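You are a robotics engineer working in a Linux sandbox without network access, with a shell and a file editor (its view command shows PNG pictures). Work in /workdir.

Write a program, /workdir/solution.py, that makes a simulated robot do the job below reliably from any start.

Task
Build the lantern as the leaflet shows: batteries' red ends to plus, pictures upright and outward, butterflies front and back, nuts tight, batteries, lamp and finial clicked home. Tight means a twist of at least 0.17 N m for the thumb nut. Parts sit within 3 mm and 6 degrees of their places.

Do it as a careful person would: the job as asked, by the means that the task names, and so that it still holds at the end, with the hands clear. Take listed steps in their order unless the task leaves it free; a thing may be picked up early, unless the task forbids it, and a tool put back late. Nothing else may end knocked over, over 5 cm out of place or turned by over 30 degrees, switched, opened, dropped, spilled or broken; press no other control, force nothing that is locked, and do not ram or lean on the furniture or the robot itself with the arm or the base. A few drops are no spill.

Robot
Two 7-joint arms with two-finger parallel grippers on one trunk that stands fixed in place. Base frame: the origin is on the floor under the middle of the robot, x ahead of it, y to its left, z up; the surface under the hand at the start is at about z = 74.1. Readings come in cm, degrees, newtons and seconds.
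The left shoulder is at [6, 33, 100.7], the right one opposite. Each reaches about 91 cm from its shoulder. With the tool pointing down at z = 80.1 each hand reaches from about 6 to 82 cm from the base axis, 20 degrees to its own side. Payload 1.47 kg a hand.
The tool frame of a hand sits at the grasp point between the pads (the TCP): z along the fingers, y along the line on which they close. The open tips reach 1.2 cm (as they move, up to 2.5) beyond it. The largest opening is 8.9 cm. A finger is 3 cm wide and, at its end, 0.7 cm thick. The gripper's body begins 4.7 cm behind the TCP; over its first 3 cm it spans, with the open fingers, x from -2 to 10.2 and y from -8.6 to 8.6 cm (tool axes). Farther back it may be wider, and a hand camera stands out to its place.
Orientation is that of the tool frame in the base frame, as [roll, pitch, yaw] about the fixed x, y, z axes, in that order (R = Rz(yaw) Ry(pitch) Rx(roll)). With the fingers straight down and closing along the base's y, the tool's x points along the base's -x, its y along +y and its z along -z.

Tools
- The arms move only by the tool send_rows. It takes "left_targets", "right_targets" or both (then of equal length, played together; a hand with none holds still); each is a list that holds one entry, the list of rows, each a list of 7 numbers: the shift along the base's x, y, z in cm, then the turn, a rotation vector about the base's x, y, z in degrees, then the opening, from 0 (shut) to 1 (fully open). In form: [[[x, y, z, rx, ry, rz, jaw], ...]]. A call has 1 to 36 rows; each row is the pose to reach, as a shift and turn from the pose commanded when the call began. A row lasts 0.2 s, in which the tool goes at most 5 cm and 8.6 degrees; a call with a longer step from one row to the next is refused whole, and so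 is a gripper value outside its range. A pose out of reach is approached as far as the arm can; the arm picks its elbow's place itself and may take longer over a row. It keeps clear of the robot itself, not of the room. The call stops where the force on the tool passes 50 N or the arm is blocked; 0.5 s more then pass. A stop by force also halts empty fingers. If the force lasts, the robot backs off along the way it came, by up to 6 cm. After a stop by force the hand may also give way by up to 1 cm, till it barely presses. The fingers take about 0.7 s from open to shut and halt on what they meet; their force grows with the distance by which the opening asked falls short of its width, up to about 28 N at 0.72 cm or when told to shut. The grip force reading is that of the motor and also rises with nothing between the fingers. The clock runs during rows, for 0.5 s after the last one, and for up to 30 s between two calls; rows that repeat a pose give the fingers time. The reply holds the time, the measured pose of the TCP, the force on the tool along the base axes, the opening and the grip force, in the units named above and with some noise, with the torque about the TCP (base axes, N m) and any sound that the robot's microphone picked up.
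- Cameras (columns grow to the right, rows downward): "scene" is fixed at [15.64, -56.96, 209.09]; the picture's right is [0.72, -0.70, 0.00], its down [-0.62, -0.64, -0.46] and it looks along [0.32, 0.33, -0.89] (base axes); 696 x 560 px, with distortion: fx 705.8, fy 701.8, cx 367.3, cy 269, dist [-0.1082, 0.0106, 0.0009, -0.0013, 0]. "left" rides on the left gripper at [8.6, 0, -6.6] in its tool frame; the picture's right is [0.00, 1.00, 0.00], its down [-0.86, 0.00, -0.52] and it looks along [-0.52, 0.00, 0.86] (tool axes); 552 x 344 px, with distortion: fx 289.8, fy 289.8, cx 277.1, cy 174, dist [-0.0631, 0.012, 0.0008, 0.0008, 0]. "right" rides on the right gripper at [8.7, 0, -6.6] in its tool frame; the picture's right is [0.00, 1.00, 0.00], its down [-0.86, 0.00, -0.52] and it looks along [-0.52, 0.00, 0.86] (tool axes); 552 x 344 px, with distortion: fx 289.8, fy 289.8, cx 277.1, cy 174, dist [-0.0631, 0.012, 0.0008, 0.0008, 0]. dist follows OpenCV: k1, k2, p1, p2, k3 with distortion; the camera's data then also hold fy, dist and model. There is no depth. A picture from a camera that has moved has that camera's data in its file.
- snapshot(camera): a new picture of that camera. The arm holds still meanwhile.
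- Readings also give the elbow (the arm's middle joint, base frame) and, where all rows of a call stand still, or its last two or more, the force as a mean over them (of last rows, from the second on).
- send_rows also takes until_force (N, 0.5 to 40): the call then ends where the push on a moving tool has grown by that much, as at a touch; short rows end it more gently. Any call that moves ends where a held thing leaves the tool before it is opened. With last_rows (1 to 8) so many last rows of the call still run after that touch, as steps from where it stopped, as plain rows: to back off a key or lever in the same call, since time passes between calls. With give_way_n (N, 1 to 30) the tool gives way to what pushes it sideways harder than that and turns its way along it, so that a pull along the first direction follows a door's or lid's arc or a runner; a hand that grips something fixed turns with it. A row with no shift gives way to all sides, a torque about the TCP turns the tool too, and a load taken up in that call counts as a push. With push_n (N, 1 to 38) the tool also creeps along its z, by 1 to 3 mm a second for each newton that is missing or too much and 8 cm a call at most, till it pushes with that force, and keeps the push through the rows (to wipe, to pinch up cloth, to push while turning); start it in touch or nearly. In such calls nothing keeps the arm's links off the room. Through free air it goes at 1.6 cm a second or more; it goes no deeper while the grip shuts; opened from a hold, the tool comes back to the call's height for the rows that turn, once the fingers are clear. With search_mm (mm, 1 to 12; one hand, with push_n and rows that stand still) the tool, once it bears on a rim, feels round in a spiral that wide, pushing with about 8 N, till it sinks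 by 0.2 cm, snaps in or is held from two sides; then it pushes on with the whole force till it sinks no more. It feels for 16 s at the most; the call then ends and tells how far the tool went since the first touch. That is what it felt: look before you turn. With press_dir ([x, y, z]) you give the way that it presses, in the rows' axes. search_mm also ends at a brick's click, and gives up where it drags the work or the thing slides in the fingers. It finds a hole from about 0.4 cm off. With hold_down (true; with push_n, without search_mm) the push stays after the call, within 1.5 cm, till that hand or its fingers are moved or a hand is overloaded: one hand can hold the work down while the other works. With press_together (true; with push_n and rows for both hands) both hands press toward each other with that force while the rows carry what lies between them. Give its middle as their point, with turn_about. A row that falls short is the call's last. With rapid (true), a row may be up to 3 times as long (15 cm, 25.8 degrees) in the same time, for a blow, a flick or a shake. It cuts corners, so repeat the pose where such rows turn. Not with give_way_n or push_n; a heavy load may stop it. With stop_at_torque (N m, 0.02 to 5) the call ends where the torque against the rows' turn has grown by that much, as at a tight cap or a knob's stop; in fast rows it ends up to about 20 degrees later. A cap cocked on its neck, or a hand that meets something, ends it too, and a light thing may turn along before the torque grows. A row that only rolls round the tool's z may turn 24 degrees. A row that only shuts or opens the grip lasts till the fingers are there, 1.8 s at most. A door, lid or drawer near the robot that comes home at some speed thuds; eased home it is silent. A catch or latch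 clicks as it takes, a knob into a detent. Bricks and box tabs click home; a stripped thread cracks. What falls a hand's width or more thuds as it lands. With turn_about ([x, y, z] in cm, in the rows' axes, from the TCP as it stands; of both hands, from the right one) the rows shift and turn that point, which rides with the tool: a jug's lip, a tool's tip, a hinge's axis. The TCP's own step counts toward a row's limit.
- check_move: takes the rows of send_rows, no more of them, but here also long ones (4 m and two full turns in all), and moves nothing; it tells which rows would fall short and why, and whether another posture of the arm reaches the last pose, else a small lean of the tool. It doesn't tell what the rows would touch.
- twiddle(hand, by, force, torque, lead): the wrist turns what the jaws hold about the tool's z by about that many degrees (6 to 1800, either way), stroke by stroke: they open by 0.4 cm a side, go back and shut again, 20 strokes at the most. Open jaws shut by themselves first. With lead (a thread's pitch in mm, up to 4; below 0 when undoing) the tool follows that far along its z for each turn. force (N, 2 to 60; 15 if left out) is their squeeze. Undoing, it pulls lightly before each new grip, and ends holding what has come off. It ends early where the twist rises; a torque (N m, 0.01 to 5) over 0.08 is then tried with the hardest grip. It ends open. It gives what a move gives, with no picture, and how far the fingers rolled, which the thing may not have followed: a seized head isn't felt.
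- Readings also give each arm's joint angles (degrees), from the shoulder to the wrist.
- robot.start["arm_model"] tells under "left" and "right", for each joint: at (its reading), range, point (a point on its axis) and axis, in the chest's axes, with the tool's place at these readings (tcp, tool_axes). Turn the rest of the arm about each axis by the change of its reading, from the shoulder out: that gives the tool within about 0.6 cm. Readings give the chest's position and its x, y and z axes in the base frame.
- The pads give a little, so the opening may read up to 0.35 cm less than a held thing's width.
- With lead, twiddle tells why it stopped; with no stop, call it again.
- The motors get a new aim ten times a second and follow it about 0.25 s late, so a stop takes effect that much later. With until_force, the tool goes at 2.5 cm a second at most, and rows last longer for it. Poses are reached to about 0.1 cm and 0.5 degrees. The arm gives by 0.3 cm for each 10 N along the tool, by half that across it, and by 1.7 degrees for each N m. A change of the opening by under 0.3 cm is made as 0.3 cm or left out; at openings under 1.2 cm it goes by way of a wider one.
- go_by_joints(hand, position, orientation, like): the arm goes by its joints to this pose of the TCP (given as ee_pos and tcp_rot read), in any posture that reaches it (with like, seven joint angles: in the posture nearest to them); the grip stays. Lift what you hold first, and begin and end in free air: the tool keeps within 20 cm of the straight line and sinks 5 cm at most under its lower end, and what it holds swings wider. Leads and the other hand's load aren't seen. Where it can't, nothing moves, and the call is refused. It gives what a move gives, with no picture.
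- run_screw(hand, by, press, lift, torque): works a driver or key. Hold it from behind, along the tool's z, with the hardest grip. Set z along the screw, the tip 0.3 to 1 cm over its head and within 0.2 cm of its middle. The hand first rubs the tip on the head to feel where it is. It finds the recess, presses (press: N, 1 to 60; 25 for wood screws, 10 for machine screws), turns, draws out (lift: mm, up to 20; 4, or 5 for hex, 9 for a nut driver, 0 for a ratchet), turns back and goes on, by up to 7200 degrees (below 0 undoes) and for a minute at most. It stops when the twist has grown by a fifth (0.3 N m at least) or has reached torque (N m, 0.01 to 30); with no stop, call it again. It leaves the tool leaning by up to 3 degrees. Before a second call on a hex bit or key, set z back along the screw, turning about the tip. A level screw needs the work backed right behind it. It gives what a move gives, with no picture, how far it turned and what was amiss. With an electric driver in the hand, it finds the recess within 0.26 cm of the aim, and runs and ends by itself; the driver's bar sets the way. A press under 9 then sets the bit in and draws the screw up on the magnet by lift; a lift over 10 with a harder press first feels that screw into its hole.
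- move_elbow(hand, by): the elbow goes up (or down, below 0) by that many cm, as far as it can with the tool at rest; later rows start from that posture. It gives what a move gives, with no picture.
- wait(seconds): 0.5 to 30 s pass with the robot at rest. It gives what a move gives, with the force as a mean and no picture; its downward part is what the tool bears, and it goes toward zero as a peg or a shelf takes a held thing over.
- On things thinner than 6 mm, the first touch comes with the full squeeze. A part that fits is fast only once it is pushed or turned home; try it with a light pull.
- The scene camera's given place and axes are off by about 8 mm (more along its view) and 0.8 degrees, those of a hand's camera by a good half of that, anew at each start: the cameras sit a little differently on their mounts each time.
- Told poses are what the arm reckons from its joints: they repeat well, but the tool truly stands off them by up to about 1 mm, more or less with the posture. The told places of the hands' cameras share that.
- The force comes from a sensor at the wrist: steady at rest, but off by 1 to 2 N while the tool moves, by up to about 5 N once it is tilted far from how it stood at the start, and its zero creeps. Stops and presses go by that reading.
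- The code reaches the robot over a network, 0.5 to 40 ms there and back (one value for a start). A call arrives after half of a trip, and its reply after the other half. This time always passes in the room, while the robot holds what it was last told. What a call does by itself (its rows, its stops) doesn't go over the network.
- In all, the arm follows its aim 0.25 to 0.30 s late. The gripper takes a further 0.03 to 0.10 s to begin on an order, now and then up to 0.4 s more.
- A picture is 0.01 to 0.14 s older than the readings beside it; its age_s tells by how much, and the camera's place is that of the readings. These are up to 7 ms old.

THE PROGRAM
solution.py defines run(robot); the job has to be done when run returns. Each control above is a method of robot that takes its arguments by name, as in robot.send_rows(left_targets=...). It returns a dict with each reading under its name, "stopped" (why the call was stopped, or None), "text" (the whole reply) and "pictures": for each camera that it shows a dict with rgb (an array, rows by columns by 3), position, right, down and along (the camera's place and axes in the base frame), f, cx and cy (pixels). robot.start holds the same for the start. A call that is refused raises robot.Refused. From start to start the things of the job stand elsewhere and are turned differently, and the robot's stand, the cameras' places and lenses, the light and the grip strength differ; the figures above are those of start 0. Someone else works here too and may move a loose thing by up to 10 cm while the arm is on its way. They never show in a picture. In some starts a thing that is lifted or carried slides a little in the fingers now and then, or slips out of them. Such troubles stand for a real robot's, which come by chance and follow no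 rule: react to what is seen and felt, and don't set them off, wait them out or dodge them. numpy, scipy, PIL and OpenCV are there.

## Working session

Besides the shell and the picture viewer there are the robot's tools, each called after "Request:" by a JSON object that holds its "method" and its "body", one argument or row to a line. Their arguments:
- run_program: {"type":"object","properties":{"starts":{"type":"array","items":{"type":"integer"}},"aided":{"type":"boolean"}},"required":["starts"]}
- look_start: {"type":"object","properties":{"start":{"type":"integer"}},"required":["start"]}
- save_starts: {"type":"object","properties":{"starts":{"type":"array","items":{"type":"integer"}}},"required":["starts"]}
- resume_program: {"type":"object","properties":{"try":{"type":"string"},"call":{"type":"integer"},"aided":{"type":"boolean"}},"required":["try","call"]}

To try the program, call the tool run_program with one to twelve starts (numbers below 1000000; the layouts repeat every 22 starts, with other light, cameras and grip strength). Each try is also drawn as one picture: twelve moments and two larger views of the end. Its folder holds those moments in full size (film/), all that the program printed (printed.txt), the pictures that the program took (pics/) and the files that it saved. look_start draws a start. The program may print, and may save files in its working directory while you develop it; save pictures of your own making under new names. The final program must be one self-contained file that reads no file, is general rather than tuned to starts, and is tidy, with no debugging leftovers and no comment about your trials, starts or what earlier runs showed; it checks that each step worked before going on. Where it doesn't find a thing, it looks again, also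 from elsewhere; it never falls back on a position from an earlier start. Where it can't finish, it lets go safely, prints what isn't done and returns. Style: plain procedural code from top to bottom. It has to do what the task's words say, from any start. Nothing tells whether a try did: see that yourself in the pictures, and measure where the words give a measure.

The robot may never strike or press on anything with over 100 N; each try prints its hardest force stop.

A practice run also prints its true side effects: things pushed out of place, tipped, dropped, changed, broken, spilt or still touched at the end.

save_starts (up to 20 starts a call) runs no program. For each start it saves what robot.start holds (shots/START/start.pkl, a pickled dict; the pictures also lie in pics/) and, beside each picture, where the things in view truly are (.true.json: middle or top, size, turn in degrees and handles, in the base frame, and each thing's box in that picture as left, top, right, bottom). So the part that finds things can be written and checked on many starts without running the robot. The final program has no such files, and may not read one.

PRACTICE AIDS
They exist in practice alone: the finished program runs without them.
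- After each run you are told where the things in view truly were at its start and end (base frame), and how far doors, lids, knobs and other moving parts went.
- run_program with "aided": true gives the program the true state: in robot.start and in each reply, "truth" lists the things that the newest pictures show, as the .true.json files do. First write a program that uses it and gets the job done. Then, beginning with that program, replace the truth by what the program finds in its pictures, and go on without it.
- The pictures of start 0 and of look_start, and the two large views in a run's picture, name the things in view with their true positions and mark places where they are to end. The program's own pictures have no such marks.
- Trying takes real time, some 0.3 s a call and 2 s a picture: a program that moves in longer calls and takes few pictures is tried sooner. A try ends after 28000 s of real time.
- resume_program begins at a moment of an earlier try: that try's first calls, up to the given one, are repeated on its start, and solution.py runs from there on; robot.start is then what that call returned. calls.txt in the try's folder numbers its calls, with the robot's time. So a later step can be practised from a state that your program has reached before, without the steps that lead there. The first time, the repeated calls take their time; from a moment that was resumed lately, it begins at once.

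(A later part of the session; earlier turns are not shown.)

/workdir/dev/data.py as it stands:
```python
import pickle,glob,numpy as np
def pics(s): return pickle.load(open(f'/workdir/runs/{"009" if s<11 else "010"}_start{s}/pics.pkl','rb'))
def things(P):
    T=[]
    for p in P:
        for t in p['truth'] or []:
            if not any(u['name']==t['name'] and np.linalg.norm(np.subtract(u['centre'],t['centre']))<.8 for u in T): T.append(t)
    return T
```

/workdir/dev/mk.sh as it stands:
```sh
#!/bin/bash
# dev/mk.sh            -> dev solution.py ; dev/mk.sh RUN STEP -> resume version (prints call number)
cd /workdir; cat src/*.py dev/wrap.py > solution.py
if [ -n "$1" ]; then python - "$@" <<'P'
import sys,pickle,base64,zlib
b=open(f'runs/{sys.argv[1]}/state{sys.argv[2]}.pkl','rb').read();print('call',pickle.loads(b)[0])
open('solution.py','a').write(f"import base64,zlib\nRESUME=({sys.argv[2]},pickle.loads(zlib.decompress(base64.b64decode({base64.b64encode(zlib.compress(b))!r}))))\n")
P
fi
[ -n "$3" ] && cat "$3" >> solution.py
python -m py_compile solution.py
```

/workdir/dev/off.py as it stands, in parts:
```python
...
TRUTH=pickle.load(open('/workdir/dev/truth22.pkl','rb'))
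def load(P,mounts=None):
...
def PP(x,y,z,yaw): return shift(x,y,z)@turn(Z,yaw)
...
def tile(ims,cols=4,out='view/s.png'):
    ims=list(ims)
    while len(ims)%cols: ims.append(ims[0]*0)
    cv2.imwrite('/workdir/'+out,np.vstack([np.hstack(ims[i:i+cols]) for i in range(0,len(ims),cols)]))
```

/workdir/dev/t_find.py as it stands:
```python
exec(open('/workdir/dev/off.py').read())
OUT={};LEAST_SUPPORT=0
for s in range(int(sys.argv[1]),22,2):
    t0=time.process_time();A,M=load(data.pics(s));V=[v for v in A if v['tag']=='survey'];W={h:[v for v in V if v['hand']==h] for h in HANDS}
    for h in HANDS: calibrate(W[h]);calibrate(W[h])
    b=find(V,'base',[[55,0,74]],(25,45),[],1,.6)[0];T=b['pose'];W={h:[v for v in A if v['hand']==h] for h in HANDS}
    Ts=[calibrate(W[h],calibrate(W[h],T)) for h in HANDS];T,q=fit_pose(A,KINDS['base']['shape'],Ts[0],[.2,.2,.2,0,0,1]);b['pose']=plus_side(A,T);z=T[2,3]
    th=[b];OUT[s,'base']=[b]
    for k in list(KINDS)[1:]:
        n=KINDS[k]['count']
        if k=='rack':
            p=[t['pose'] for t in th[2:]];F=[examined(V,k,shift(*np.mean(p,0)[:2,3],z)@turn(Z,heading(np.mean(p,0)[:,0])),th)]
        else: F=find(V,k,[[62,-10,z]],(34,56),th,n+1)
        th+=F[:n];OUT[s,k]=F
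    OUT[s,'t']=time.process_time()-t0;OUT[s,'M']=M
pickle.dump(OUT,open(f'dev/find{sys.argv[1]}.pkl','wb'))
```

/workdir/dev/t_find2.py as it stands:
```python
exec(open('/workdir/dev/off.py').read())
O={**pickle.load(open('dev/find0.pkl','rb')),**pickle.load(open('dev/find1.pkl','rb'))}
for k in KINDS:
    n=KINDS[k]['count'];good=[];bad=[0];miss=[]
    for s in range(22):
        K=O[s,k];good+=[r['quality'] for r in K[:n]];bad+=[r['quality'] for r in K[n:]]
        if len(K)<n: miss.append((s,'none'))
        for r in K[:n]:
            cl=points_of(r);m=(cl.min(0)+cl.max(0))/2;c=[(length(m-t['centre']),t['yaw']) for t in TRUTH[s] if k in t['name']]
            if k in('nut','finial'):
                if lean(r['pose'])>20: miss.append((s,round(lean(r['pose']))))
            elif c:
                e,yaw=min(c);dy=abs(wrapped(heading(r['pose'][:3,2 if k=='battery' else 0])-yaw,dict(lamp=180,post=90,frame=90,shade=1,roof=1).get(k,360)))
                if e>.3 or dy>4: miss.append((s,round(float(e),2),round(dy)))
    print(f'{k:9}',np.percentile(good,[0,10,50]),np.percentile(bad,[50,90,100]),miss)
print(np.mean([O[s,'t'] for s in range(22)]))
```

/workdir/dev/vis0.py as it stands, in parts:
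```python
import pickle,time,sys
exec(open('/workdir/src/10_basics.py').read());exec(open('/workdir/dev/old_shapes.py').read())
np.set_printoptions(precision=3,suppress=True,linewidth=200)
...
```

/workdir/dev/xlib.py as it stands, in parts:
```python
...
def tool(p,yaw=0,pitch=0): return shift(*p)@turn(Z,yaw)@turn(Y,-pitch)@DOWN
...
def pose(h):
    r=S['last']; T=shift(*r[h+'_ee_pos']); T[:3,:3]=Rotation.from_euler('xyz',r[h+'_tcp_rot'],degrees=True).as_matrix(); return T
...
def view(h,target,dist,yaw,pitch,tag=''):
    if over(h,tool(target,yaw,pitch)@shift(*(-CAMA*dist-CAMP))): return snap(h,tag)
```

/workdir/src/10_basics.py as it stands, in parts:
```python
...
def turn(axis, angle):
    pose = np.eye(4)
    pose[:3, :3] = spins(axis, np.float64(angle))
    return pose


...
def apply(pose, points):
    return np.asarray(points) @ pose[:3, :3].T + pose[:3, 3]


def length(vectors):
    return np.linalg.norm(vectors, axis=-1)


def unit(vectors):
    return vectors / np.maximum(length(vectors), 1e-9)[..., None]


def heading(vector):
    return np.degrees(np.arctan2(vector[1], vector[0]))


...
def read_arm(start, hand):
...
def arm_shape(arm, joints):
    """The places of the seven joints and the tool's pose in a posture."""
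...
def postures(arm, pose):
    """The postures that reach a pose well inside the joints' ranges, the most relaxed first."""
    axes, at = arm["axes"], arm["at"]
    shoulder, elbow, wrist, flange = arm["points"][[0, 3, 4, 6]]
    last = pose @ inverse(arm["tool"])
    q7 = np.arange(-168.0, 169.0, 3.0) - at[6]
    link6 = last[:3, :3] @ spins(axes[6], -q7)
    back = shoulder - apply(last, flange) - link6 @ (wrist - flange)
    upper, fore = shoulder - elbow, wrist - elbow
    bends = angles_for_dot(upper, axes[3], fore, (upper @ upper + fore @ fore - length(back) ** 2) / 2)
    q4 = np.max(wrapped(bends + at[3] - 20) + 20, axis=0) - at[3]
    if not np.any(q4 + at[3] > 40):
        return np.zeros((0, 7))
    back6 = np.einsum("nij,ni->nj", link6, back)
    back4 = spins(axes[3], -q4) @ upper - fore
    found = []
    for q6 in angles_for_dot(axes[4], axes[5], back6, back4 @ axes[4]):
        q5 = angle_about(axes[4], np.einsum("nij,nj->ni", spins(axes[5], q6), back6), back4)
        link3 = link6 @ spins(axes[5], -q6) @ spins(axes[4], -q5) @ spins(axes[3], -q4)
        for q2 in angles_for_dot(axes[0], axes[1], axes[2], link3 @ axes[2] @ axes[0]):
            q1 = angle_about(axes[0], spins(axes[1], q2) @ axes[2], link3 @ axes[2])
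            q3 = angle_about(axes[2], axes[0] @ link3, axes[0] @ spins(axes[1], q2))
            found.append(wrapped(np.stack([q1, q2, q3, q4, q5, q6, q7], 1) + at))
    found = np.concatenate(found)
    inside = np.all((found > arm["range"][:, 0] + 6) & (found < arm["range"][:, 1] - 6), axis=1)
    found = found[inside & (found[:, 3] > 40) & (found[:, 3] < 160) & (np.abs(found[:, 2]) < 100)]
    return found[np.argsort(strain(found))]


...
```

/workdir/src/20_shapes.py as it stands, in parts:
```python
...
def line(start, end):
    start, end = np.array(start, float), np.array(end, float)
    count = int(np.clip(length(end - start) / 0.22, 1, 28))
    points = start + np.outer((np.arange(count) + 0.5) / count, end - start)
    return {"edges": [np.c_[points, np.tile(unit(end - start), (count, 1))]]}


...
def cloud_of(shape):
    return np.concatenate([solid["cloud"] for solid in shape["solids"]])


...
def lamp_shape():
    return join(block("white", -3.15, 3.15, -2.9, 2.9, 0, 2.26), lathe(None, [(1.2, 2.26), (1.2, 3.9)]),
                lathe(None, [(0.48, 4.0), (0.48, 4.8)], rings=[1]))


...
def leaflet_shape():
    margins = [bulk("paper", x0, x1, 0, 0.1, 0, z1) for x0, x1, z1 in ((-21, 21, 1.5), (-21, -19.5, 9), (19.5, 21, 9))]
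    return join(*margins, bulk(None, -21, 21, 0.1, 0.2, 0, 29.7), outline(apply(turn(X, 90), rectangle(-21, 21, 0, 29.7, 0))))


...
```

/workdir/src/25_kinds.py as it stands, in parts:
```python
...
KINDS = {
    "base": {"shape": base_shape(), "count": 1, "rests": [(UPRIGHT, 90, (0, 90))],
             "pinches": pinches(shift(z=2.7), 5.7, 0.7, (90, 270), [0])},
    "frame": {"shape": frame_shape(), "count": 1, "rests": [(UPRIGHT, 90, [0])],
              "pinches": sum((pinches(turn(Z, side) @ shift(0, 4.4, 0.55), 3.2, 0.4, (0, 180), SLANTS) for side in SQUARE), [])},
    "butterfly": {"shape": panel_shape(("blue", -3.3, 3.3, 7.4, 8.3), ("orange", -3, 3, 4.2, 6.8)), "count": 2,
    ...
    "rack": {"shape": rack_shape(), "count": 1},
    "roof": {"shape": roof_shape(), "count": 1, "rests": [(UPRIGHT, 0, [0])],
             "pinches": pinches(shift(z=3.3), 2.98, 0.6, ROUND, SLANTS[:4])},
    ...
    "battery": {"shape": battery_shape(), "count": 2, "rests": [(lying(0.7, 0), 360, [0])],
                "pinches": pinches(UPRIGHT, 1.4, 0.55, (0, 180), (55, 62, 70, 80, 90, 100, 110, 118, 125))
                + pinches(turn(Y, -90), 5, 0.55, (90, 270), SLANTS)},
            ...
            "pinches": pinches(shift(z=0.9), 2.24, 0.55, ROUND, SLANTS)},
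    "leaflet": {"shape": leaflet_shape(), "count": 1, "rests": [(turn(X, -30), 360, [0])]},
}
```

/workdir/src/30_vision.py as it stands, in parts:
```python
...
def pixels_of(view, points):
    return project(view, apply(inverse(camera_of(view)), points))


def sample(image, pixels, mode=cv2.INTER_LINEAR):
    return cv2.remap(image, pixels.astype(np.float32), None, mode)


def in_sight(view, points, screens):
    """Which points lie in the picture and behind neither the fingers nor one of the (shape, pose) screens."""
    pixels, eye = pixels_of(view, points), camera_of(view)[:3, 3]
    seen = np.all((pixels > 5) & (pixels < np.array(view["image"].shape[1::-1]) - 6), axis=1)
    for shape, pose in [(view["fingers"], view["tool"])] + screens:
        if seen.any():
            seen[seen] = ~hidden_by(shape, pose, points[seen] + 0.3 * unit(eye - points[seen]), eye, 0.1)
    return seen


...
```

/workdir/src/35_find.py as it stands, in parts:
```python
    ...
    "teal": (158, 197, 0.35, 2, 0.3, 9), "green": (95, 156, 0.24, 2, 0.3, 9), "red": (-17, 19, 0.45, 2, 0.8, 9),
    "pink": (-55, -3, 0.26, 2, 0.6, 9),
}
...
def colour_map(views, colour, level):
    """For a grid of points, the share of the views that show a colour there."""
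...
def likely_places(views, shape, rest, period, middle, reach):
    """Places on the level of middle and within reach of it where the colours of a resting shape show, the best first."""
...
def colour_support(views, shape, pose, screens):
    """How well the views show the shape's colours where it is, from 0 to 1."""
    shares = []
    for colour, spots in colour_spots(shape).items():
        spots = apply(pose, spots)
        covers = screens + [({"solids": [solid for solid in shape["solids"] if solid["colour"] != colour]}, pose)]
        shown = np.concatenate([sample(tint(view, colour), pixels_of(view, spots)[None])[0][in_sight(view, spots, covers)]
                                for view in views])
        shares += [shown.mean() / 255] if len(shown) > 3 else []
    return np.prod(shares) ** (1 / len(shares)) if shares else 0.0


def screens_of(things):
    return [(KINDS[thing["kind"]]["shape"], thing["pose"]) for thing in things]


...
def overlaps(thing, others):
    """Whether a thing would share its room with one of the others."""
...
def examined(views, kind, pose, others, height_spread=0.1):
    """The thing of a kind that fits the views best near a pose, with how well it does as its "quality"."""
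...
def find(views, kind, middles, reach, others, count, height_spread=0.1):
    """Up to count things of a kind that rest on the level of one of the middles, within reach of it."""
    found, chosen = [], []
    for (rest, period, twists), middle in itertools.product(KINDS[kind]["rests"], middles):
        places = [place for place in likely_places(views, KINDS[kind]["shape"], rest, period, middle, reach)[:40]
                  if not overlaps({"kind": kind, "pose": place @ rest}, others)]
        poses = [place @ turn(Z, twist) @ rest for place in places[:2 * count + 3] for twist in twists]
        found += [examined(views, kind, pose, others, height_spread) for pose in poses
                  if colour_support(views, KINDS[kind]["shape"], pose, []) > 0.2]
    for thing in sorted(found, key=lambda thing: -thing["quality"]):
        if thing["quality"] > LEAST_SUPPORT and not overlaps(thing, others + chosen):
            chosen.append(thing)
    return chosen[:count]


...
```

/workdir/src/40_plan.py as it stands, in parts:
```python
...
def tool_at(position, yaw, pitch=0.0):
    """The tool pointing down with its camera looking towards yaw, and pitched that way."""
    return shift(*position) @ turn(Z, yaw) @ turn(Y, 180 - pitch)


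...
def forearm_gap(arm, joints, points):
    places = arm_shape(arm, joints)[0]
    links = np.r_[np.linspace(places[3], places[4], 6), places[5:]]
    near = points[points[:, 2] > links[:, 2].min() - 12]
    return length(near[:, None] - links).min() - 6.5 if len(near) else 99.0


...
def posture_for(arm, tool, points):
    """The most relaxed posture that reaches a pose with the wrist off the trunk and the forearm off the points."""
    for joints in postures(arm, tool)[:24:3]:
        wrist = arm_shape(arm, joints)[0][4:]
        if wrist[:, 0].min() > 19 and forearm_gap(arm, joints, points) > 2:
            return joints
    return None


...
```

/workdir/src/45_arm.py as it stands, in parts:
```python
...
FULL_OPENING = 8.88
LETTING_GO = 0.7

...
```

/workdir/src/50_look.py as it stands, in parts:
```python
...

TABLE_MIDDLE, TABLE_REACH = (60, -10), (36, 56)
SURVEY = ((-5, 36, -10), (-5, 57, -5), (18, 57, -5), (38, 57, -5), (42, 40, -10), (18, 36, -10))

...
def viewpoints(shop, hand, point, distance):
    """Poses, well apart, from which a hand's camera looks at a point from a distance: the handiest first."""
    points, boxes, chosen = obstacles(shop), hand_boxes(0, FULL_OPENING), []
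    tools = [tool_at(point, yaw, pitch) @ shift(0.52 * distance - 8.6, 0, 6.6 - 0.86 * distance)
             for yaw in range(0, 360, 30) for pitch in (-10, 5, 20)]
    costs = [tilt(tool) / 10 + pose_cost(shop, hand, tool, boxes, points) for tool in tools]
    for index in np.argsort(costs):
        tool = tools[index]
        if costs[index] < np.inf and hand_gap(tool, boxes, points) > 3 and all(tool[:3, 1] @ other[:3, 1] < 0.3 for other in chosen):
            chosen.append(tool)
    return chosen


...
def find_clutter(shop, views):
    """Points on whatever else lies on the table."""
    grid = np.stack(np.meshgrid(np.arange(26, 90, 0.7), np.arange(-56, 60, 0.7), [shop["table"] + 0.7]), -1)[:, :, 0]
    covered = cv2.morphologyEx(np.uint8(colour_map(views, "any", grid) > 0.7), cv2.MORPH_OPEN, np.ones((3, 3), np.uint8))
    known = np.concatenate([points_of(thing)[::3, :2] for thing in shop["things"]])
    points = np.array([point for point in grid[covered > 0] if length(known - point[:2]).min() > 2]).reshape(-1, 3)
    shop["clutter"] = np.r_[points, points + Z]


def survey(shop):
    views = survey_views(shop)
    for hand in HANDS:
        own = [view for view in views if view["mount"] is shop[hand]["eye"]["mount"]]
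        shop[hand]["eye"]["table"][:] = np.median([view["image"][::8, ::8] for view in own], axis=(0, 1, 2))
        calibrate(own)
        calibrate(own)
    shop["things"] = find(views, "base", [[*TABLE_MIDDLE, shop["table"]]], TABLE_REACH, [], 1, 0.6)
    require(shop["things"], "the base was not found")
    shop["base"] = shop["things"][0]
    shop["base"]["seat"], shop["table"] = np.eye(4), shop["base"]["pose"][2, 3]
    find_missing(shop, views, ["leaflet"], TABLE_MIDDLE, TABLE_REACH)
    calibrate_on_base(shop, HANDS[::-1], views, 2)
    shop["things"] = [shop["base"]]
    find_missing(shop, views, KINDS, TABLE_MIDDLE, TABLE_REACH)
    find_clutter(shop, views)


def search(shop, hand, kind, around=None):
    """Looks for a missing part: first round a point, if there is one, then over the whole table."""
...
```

```bash
cd /workdir && sed -i 's/"pink": (-55, -3, 0.26, 2, 0.6, 9),/"pink": (-55, -3, 0.26, 2, 0.6, 9), "any": (-999, 999, 0.22, 2, 0.15, 9),/' src/35_find.py && sed -i 's/    return join(block("white", -3.15, 3.15, -2.9, 2.9, 0, 2.26), lathe(None, \[(1.2, 2.26), (1.2, 3.9)\]),/    return join(block(None, -3.15, 3.15, -2.9, 2.9, 0, 2.26), bulk("white", -3.15, 3.15, -2.9, 2.9, 2.2, 2.26),/; s/^                lathe(None, \[(0.48, 4.0)/                lathe(None, [(1.2, 2.26), (1.2, 3.9)]), lathe(None, [(0.48, 4.0)/' src/20_shapes.py && (python dev/t_find.py 0 & python dev/t_find.py 1; wait); python dev/t_find2.py | grep lamp; (timeout 330 python dev/t_plan.py 0 & timeout 330 python dev/t_plan.py 1; wait); dev/mk.sh
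```

```text
lamp      [0.2  0.5  0.57] [0.14 0.2  0.24] [(13, 65.37, 20)]
0 [28. -4.] ba(R28)(R0)(R0)!FAIL tuR8/7 buR19/10 tuR10/7 13s
1 [38. -2.] ba(R10)(R0)(R0)!FAIL tuL20/9 frR20/8 roR10/4 14s
2 [38.  4.] ba(R0)(R0)(R0)!FAIL buR19/10 tuL9/7 buL19/10 tuL28/12 roR10/4 fi(R6)L49/13 11s
3 [40. -4.] ba(R0)(R0)(R0)!FAIL buL10/8 tuL19/9 fiL30/14 14s
4 [30. -4.] ba(R10)(R0)(R0)!FAIL buL10/8 tuL19/9 14s
5 [42.  0.] ba!FAIL buL11/8 tuR9/7 fiR49/13 11s
6 [34.  4.] ba(R0)(R0)(R0)!FAIL buR9/8 tuL20/10 buL29/12 tuR20/9 15s
7 [32.  0.]NOBASE ba(R10)(R0)(R0)!FAIL la!FAIL bu!FAIL buL9/8 tu!FAIL frR28/9 nu(R28)R0/4 15s
8 [32. -2.] ba!FAIL poL10/4 tuL19/9 buL28/12 tuR9/7 12s
9 [28. 16.] ba(R0)(R0)(R0)!FAIL poR10/4 buL10/10 tuL8/7 14s
10 [38.  2.]NOBASE ba(R10)R0/4 ba!FAIL la!FAIL shR28/12 buL12/8 buL9/8 tu!FAIL fr!FAIL nu!FAIL nu(R10)R0/4 14s
11 [36.  8.] ba!FAIL ba(R0)(R0)(R0)!FAIL buL10/8 buL19/10 tuL19/9 13s
12 [40.  0.] ba(R0)L0/4 ba(R0)(R0)(R0)!FAIL buR10/8 tuR28/11 bu!FAIL tuR28/11 13s
13 [38.  4.] ba(R0)(R0)(R0)!FAIL la!FAIL buR9/8 tuL9/7 buL20/10 tuR21/9 roR10/4 14s
14 [42.  0.] ba(R0)(R0)(R0)!FAIL buL9/8 buL11/8 tuL21/9 12s
15 [30.  2.] ba(R10)R0/4 ba(R0)(R0)(R0)!FAIL buL9/8 buL10/8 tuL19/9 16s
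16 [32. 12.] ba!FAIL buL10/8 tuR10/7 fiR49/13 11s
17 [38. 14.] ba(R0)(R0)(R0)!FAIL buL9/8 tuL9/7 buL21/10 tuL20/9 17s
18 [36.  2.] ba(R10)R0/4 ba(R0)(R0)(R0)!FAIL tuL10/8 17s
19 [40. -8.] ba(R0)(R0)(R0)!FAIL buL10/8 buL11/8 tuL19/9 14s
20 [38. -4.] ba(R0)(R0)(R0)!FAIL buR9/8 buL10/8 tuR20/9 14s
21 [28. -6.] ba(R0)(R0)(R0)!FAIL tuL11/8 buL20/10 16s
```

```bash
cd /workdir && sed -i 's/pinches(UPRIGHT, 1.4, 0.55,/pinches(UPRIGHT, 1.4, 0.35,/' src/25_kinds.py && sed -i 's/^LETTING_GO = 0.7/LETTING_GO = 0.5/' src/45_arm.py && dev/mk.sh && cat > dev/t.py <<'E'
exec(open('/workdir/dev/off.py').read())
O={**pickle.load(open('dev/find0.pkl','rb')),**pickle.load(open('dev/find1.pkl','rb'))}
print([(s,*r['pose'][:2,3].round().astype(int).tolist(),round(heading(r['pose'][:,0])),round(float(r['quality']),2)) for s in range(22) for r in O[s,'leaflet'][:1]])
s=13;V,M=load([p for p in data.pics(s) if p['tag']=='survey'],O[s,'M']);z=O[s,'base'][0]['pose'][2,3];t=[t for t in TRUTH[s] if 'lamp' in t['name']][0];T=PP(*t['centre'][:2],z,t['yaw'])
print(t,[p[:2,3].round().tolist() for p in likely_places(V,KINDS['lamp']['shape'],np.eye(4),90,[62,-10,z],(34,56))[:12]],examined(V,'lamp',T,[])['quality'],colour_support(V,KINDS['lamp']['shape'],T,[]))
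E
python dev/t.py
```

```text
[(0, 83, -26, -87, 0.76), (1, 89, -10, -80, 0.8), (2, 89, -17, -82, 0.83), (3, 85, -7, -83, 0.89), (4, 80, -15, -96, 0.8), (5, 81, -24, -93, 0.74), (6, 81, -31, -102, 0.72), (7, 73, -5, 28, 0.14), (8, 82, -23, -98, 0.88), (9, 76, -27, -92, 0.82), (10, 71, -14, 17, 0.1), (11, 83, -16, -93, 0.86), (12, 86, -40, -100, 0.93), (13, 87, -20, -84, 0.81), (14, 83, -15, -90, 0.7), (15, 81, -15, -92, 0.84), (16, 82, -26, -87, 0.67), (17, 81, -21, -97, 0.84), (18, 80, -15, -89, 0.75), (19, 81, -19, -97, 0.92), (20, 84, -22, -96, 0.78), (21, 83, -16, -92, 0.87)]
{'name': 'lamp unit', 'centre': [44.2, 4.9, 76.7], 'size': [6.3, 5.8, 4.8], 'yaw': 161.0, 'tilt': 0, 'foot_top_z': [74.3, 79.1]} [[93.0, -1.0], [92.0, -38.0], [93.0, -9.0], [92.0, -27.0], [88.0, -14.0], [89.0, -1.0], [88.0, -11.0], [90.0, -26.0], [89.0, -23.0], [44.0, 5.0]] 0.5207664163689537 0.6558619281045751
```

Request:
{"method": "run_program", "body": {
  "starts": [14],
  "aided": true
}}

```text
start 14: the program ran to its end; ended at 3 s after 2 calls; force stops 0; side effects: none; picture: runs/011_start14/film.png
truly, at the start (base frame, cm): lantern base middle [52.7, -3.2, 79.5], turned 104.0 degrees; amber shade middle [63.3, -38.6, 75.7], turned 136.0 degrees; grooved post middle [53.6, 20.6, 77.7], turned -79.0 degrees; grooved post middle [51.8, 28.4, 77.7], turned -119.0 degrees; grooved post middle [64.4, 26.2, 77.7], turned -56.0 degrees; grooved post middle [60.1, 29.6, 77.7], turned -81.0 degrees; butterfly panel middle [71.3, 5.3, 78.0], turned -76.0 degrees; tulip panel middle [68.7, 15.5, 78.0], turned -76.0 degrees; butterfly panel middle [75.1, 17.2, 78.0], turned -76.0 degrees; tulip panel middle [77.7, 6.9, 78.0], turned -76.0 degrees; top frame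 middle [69.6, -12.9, 73.6], turned -100.0 degrees; lantern roof middle [76.1, -41.3, 75.6], turned 108.0 degrees; battery middle [49.8, -17.5, 73.8], turned 35.0 degrees; battery middle [62.7, 35.6, 73.8], turned -116.0 degrees; lamp unit middle [36.1, -21.7, 75.5], turned -135.0 degrees; thumb nut middle [66.6, -24.8, 73.8], turned -88.0 degrees
truly, at the end (base frame, cm): lantern base middle [52.7, -3.2, 79.5], turned 104.0 degrees; amber shade middle [63.3, -38.6, 75.7], turned 136.0 degrees; grooved post middle [53.6, 20.6, 77.7], turned -79.0 degrees; grooved post middle [51.8, 28.4, 77.7], turned -119.0 degrees; grooved post middle [64.4, 26.2, 77.7], turned -56.0 degrees; grooved post middle [60.1, 29.6, 77.7], turned -81.0 degrees; butterfly panel middle [71.3, 5.3, 78.0], turned -76.0 degrees; tulip panel middle [68.7, 15.5, 78.0], turned -76.0 degrees; butterfly panel middle [75.1, 17.2, 78.0], turned -76.0 degrees; tulip panel middle [77.7, 6.9, 78.0], turned -76.0 degrees; top frame middle [69.6, -12.9, 73.6], turned -100.0 degrees; lantern roof middle [76.1, -41.3, 75.6], turned 108.0 degrees; battery middle [49.8, -17.5, 73.8], turned 35.0 degrees; battery middle [62.7, 35.6, 73.8], turned -116.0 degrees; lamp unit middle [36.1, -21.7, 75.5], turned -135.0 degrees; thumb nut middle [66.6, -24.8, 73.8], turned -88.0 degrees
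   .1 send l  [42.8 17.62 101.11] F [0.1 -0.1 0.1] T [0.01 0.02 0.0] o 8.87
   .2 go_b r  [46.91 -31.17 101.32] F [0.2 0.1 0.2] T [-0.02 0.04 0.0] o 8.87 the right forearm leant on something, up to 75 N hardest press of base, trunk or arm so far: 31 N stops so far: 1 stopped (right hand): the arm was blocked (forearm on something outside); the commanded pose is now the measured one
~~~^^^^^^^^^^^^^^^^^^^^^^^^^^^^^^^^^^^^^^^^^^^^^^^^^^^^^^^^^^^^^^^^^^^^^^^
  File "solution.py", line 957, in go_to
    park(shop, HANDS[hand == "left"])
    ~~~~^^^^^^^^^^^^^^^^^^^^^^^^^^^^^
  File "solution.py", line 951, in park
    travel(shop, hand, tool_at([30, 42 * side, 108], 30 * side))
    ~~~~~~^^^^^^^^^^^^^^^^^^^^^^^^^^^^^^^^^^^^^^^^^^^^^^^^^^^^^^
  File "solution.py", line 942, in travel
    require(not shop["reply"]["stopped"], "the hand was stopped on its way across")
    ~~~~~~~^^^^^^^^^^^^^^^^^^^^^^^^^^^^^^^^^^^^^^^^^^^^^^^^^^^^^^^^^^^^^^^^^^^^^^^^
  File "solution.py", line 883, in require
    raise RuntimeError(trouble)
RuntimeError: the hand was stopped on its way across

#2 t3 END cpu 0.29
```

```bash
cd /workdir && cat > dev/t.py <<'E'
exec(open('/workdir/dev/off.py').read())
st,L=pickle.load(open('runs/011_start14/log.pkl','rb'))
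print(st['right_ee_pos'],st['right_joint angles'],st['right_elbow'],L[1][1]['like'],L[1][2]['right_joint angles'],L[1][2]['right_elbow'])
arm=read_arm(st,'right');print(arm_shape(arm,np.array(L[1][2]['right_joint angles']))[0])
for s in range(22):
    st=pickle.load(open(f'shots/{s}/start.pkl','rb'));print(s,st['right_elbow'],st['left_elbow'],end=' | ')
E
python dev/t.py; ls runs/011_start14/film; python -c "
import cv2,glob,numpy as np
cv2.imwrite('view/s.png',np.hstack([cv2.resize(cv2.imread(f),None,fx=560/cv2.imread(f).shape[0],fy=560/cv2.imread(f).shape[0]) for f in [sorted(glob.glob('runs/011_start14/film/*'))[-1],'shots/14/pics/000_scene.png']]))"
```

```text
[53.75, -25.67, 97.86] [112.4, -44.6, -82.1, 109.3, -44.8, 81.7, -138.5] [18.41, -49.59, 122.09] [167.57913903151638, -105.87851140803328, 2.333192274398243, 113.57236872242726, 16.247362897026107, 171.97923110501137, 33.0] [91.7, -49.6, -66.2, 117.4, -39.8, 88.6, -134.3] [11.43, -53.8, 121.31]
[[  6.01 -33.   100.7 ]
 [  6.01 -33.   100.7 ]
 [  6.67 -55.3  119.69]
 [ 11.43 -53.79 121.3 ]
 [ 42.04 -37.23 125.99]
 [ 42.04 -37.23 125.99]
 [ 47.64 -32.04 116.31]]
0 [5.49, -41.61, 129.2] [7.99, 32.3, 130.41] | 1 [4.5, -36.1, 130.3] [10.61, 49.51, 124.99] | 2 [7.18, -38.19, 130.01] [10.1, 51.42, 123.7] | 3 [7.41, -37.4, 130.11] [3.21, 48.5, 125.9] | 4 [6.7, -39.0, 129.78] [8.49, 53.2, 122.4] | 5 [14.99, -48.99, 124.21] [6.8, 33.52, 130.5] | 6 [11.19, -49.59, 124.9] [14.69, 29.7, 129.0] | 7 [10.6, -30.0, 130.01] [10.89, 55.41, 119.68] | 8 [3.71, -45.23, 127.81] [3.69, 37.81, 130.01] | 9 [10.69, -29.9, 129.9] [2.42, 18.62, 126.49] | 10 [7.68, -33.49, 130.38] [1.41, 48.97, 125.38] | 11 [8.49, -31.6, 130.31] [1.3, 39.3, 129.41] | 12 [7.21, -26.42, 129.68] [11.72, 29.21, 129.69] | 13 [5.0, -43.0, 128.7] [6.6, 34.99, 130.41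] | 14 [18.41, -49.59, 122.09] [7.4, 41.2, 129.31] | 15 [7.8, -32.11, 130.38] [0.98, 18.2, 126.0] | 16 [3.39, -42.22, 128.91] [6.1, 34.31, 130.41] | 17 [3.99, -39.11, 129.79] [6.59, 42.7, 128.8] | 18 [6.6, -39.91, 129.68] [11.5, 50.11, 124.41] | 19 [4.71, -43.19, 128.6] [9.1, 37.9, 129.9] | 20 [6.9, -39.0, 129.81] [3.99, 47.4, 126.71] | 21 [6.82, -39.41, 129.81] [5.4, 44.9, 128.0] | 00_0s.png
01_0s.png
02_0s.png
03_0s.png
04_0s.png
05_0s.png
06_3s.png
07_3s.png
08_3s.png
09_3s.png
10_3s.png
11_3s.png
```

View /workdir/runs/011_start14/film.png

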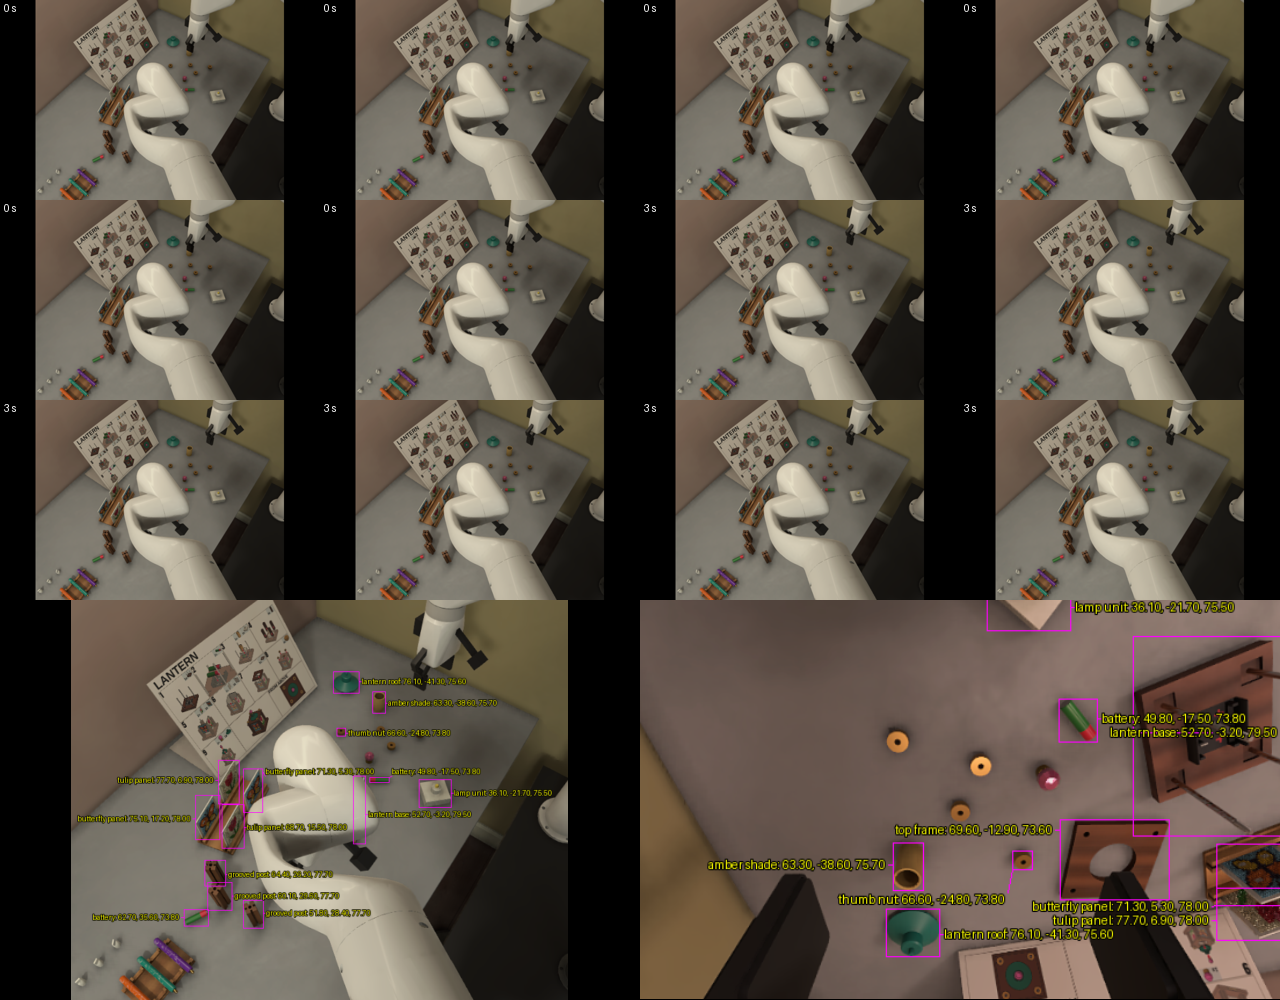

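```bash
cd /workdir && cat > dev/t.py <<'E'
exec(open('/workdir/dev/off.py').read())
O={**pickle.load(open('dev/find0.pkl','rb')),**pickle.load(open('dev/find1.pkl','rb'))};ims=[]
for s in range(22):
    V,M=load([p for p in data.pics(s) if p['tag']=='survey'],O[s,'M']);z=O[s,'base'][0]['pose'][2,3]
    g=np.stack(np.meshgrid(np.arange(110,5,-.45),np.arange(85,-90,-.45),[z],indexing='ij'),-1)[:,:,0];S=[]
    for v in V:
        uv=pixels_of(v,g);S.append(np.where(sample(v['open'],uv)[...,None]>250,sample(v['image']/v['table']*110,uv),np.nan))
    im=np.nan_to_num(np.nanmedian(S,0))[:,:,::-1].clip(0,255).astype('u1').copy()
    for y in (-60,60): cv2.line(im,(int((85-y)/.45),0),(int((85-y)/.45),300),(0,255,0),1)
    cv2.line(im,(0,200),(400,200),(0,255,0),1);cv2.putText(im,str(s),(3,15),0,.6,(0,255,255),1);ims.append(im)
tile(ims,4)
E
python dev/t.py 2>/dev/null
```

```text
(no output)
```

View /workdir/view/s.png

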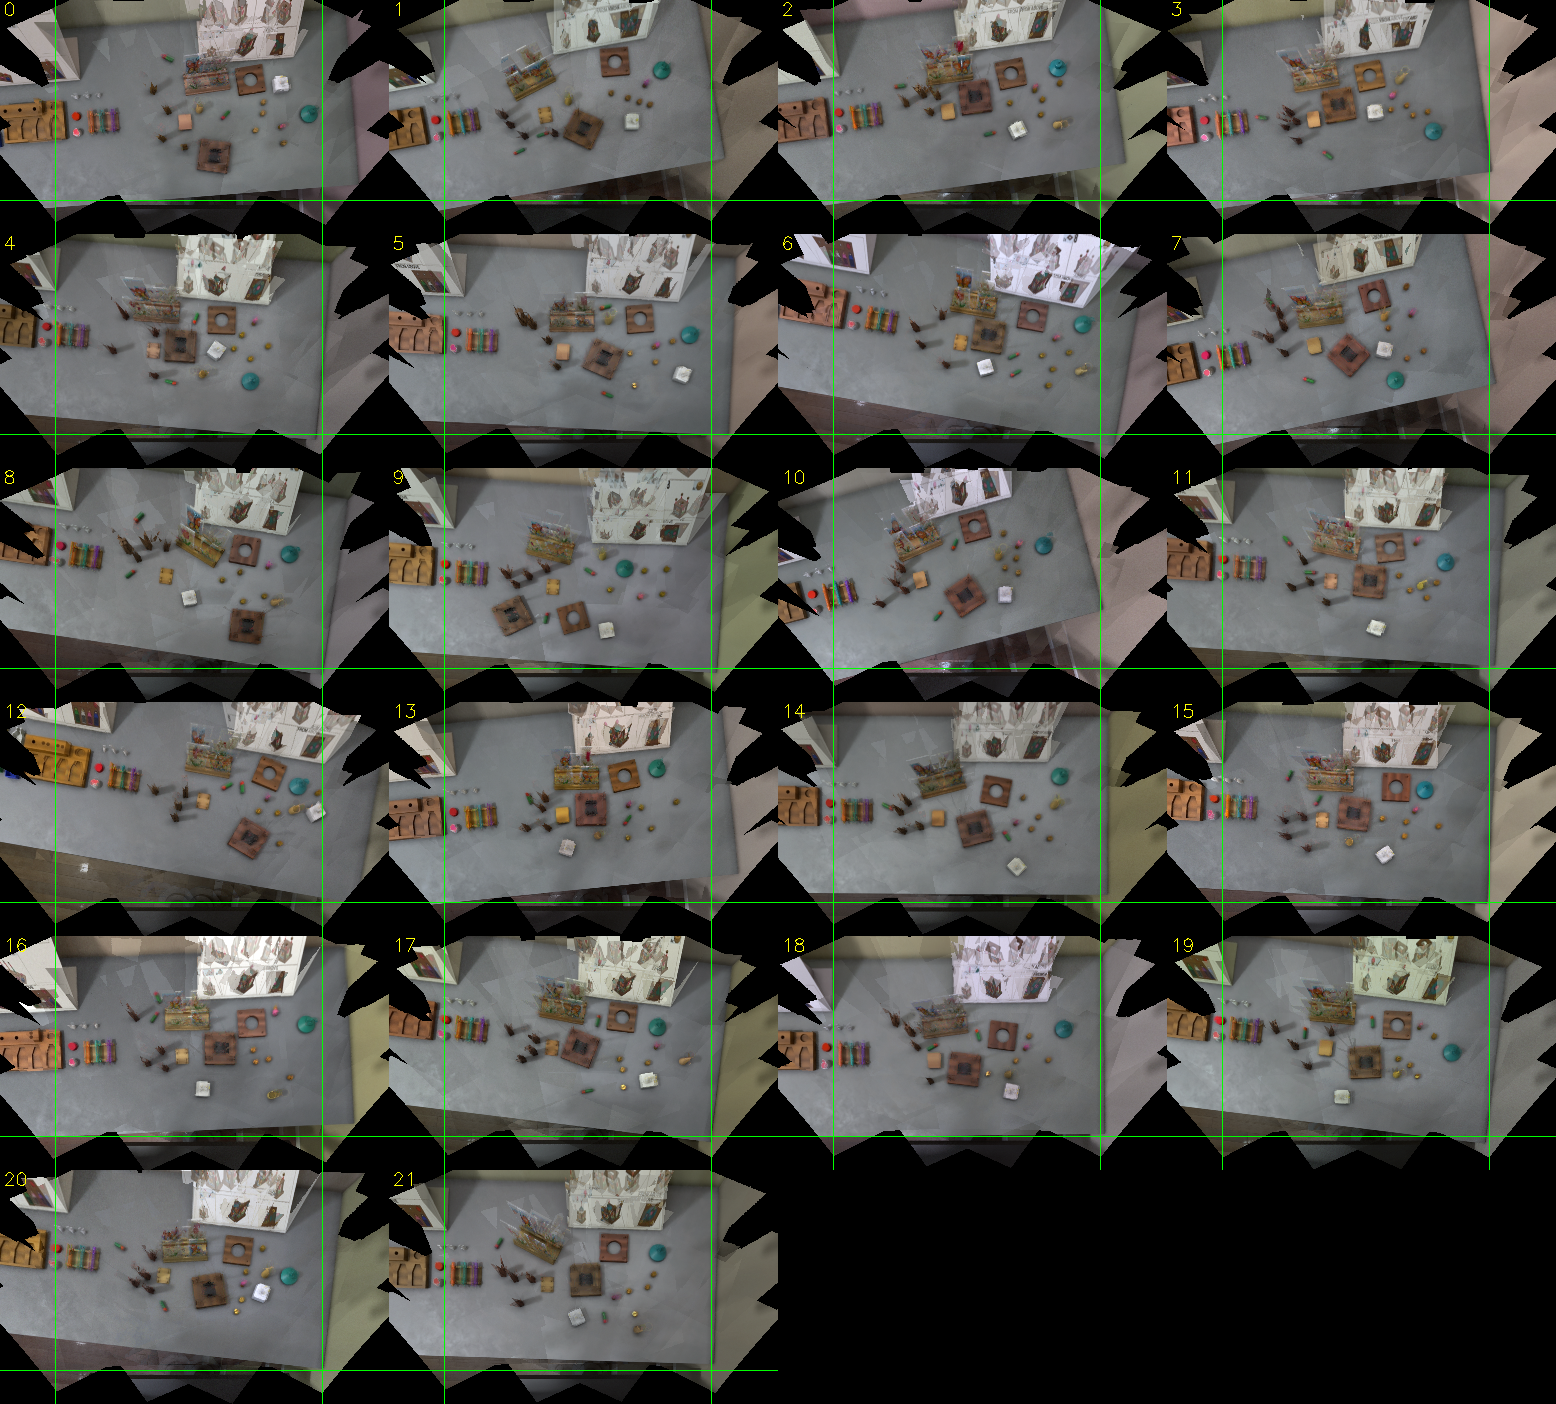

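```bash
cd /workdir
python - <<'E'
def sub(f,a,b):
    s=open('src/'+f).read();assert a in s,(f,a);open('src/'+f,'w').write(s.replace(a,b))
sub('10_basics.py',"(np.abs(found[:, 2]) < 100)]","np.all(np.abs(found[:, [0, 2, 4]]) < 105, axis=1)]")
sub('40_plan.py','''    """The most relaxed posture that reaches a pose with the wrist off the trunk and the forearm off the points."""
    for joints in postures(arm, tool)[:24:3]:
        wrist = arm_shape(arm, joints)[0][4:]
        if wrist[:, 0].min() > 19 and forearm_gap(arm, joints, points) > 2:
''','''    """The most relaxed posture that reaches a pose with the wrist off the trunk and the forearm off the points. As
    there may be walls, the arm stays about within the robot's width unless the tool itself is farther out."""
    for joints in postures(arm, tool)[:12:2]:
        places = arm_shape(arm, joints)[0]
        narrow = np.abs(places[:4, 1]).max() < 46 and np.abs(places[4:, 1]).max() < max(44, abs(tool[1, 3]) + 6)
        if narrow and places[4:, 0].min() > 19 and forearm_gap(arm, joints, points) > 2:
''')
sub('45_arm.py',"tool_at([30, 42 * side, 108], 30 * side)","tool_at([36, 40 * side, 106], 60 * side)")
sub('50_look.py','''for yaw in range(0, 360, 30) for pitch in (-10, 5, 20)]
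''','''for yaw in range(0, 360, 30) for pitch in (-10, 5, 20)]
    tools = [tool for tool in tools if abs(tool[1, 3]) < max(38, abs(point[1]))]
''')
sub('50_look.py',"(60, -10), (36, 56)","(62, -10), (38, 58)")
sub('50_look.py',"(-5, 57, -5), (18, 57, -5), (38, 57, -5)","(-5, 58, 0), (18, 59, 0), (38, 59, 0)")
sub('50_look.py','''    """Points on whatever else lies on the table."""
    grid = np.stack(np.meshgrid(np.arange(26, 90, 0.7), np.arange(-56, 60, 0.7), [shop["table"] + 0.7]), -1)[:, :, 0]
    covered = cv2.morphologyEx(np.uint8(colour_map(views, "any", grid) > 0.7), cv2.MORPH_OPEN, np.ones((3, 3), np.uint8))
''','''    """Points on whatever else lies on the table, and beyond its edge."""
    grid = np.stack(np.meshgrid(np.arange(18.0, 80), np.arange(-44.0, 52), [shop["table"] + 0.6]), -1)[:, :, 0]
    covered = cv2.morphologyEx(np.uint8(colour_map(views, "bare", grid) < 0.25), cv2.MORPH_OPEN, np.ones((3, 3), np.uint8))
''')
sub('35_find.py','"any": (-999, 999, 0.22, 2, 0.15, 9)','"bare": (-999, 999, -1, 0.2, 0.62, 9)')
sub('35_find.py','''        places = [place for place in likely_places(views, KINDS[kind]["shape"], rest, period, middle, reach)[:40]
                  if not overlaps({"kind": kind, "pose": place @ rest}, others)]
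        poses = [place @ turn(Z, twist) @ rest for place in places[:2 * count + 3] for twist in twists]
        found += [examined(views, kind, pose, others, height_spread) for pose in poses
                  if colour_support(views, KINDS[kind]["shape"], pose, []) > 0.2]
''','''        poses = (place @ turn(Z, twist) @ rest for place in likely_places(views, shape, rest, period, middle, reach)[:30] for twist in twists)
        likely = (pose for pose in poses if not overlaps({"kind": kind, "pose": pose}, others)
                  and colour_support(views, shape, pose, screens_of(others)) > 0.25)
        found += [examined(views, kind, pose, others, height_spread) for pose in itertools.islice(likely, (2 * count + 2) * len(twists))]
''')
sub('35_find.py','    found, chosen = [], []\n','    shape, found, chosen = KINDS[kind]["shape"], [], []\n')
l='''    "leaflet": {"shape": leaflet_shape(), "count": 1, "rests": [(turn(X, -30), 360, [0])]},\n'''
sub('25_kinds.py',l,'');sub('25_kinds.py','    "roof": {',l+'    "roof": {')
sub('60_job.py','''    survey(shop)
    centre''','''        shop["reply"] = robot.move_elbow(hand=hand, by=12)
    survey(shop)
    centre''')
sub('30_vision.py','''    for shape, pose in [(view["fingers"], view["tool"])] + screens:
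        if seen.any():
''','''    for shape, pose in [(view["fingers"], view["tool"])] + screens:
        if seen.any() and length(np.cross(unit(points[seen] - eye), pose[:3, 3] - eye)).min() < length(cloud_of(shape)).max() + 0.3:
''')
sub('35_find.py','''        covers = screens + [({"solids": [solid for solid in shape["solids"] if solid["colour"] != colour]}, pose)]
''','''        covers = screens + [({"solids": [solid]}, pose) for solid in shape["solids"] if solid["colour"] != colour]
''')
E
cat > dev/ed.py <<'E'
def sub(f,a,b):
    import glob
    f=glob.glob('/workdir/src/'+f+'*')[0];s=open(f).read();assert a in s,(f,a);open(f,'w').write(s.replace(a,b))
def func(f,name,new):
    import glob,re
    f=glob.glob('/workdir/src/'+f+'*')[0];s=open(f).read();a=s.index('def '+name+'(');m=re.search(r'\n\n\n\S',s[a:]);b=a+m.start()+1 if m else len(s)
    open(f,'w').write(s[:a]+new.strip('\n')+'\n'+s[b:] if new else s[:a]+s[b+2:])
E
dev/mk.sh; cat > dev/t.py <<'E'
exec(open('/workdir/dev/off.py').read())
st=pickle.load(open('shots/14/start.pkl','rb'));arm=read_arm(st,'right');N=np.zeros((0,3))
for T in [tool_at([36,-40,106],-60)]+[tool_at(arm['points'][0]+apply(turn(Z,b),[d,0,4]),b-20,p) for b,d,p in SURVEY]: print(posture_for(arm,T,N))
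E
python dev/t.py
```

```text
[ -10.48  -33.58   -1.97  131.95   -1.08   81.62 -132.  ]
[   9.78  -15.66  -14.64  117.99   -0.33   86.54 -159.  ]
[  -8.6    21.14    4.73   76.37   -1.7    82.57 -159.  ]
[  14.76   23.58    4.45   72.81   -1.78   83.68 -159.  ]
[  34.76   23.58    4.45   72.81   -1.78   83.68 -159.  ]
[  43.67   -7.38   -3.31  110.4     2.74   86.49 -162.  ]
[  32.78  -15.66  -14.64  117.99   -0.33   86.54 -159.  ]
```

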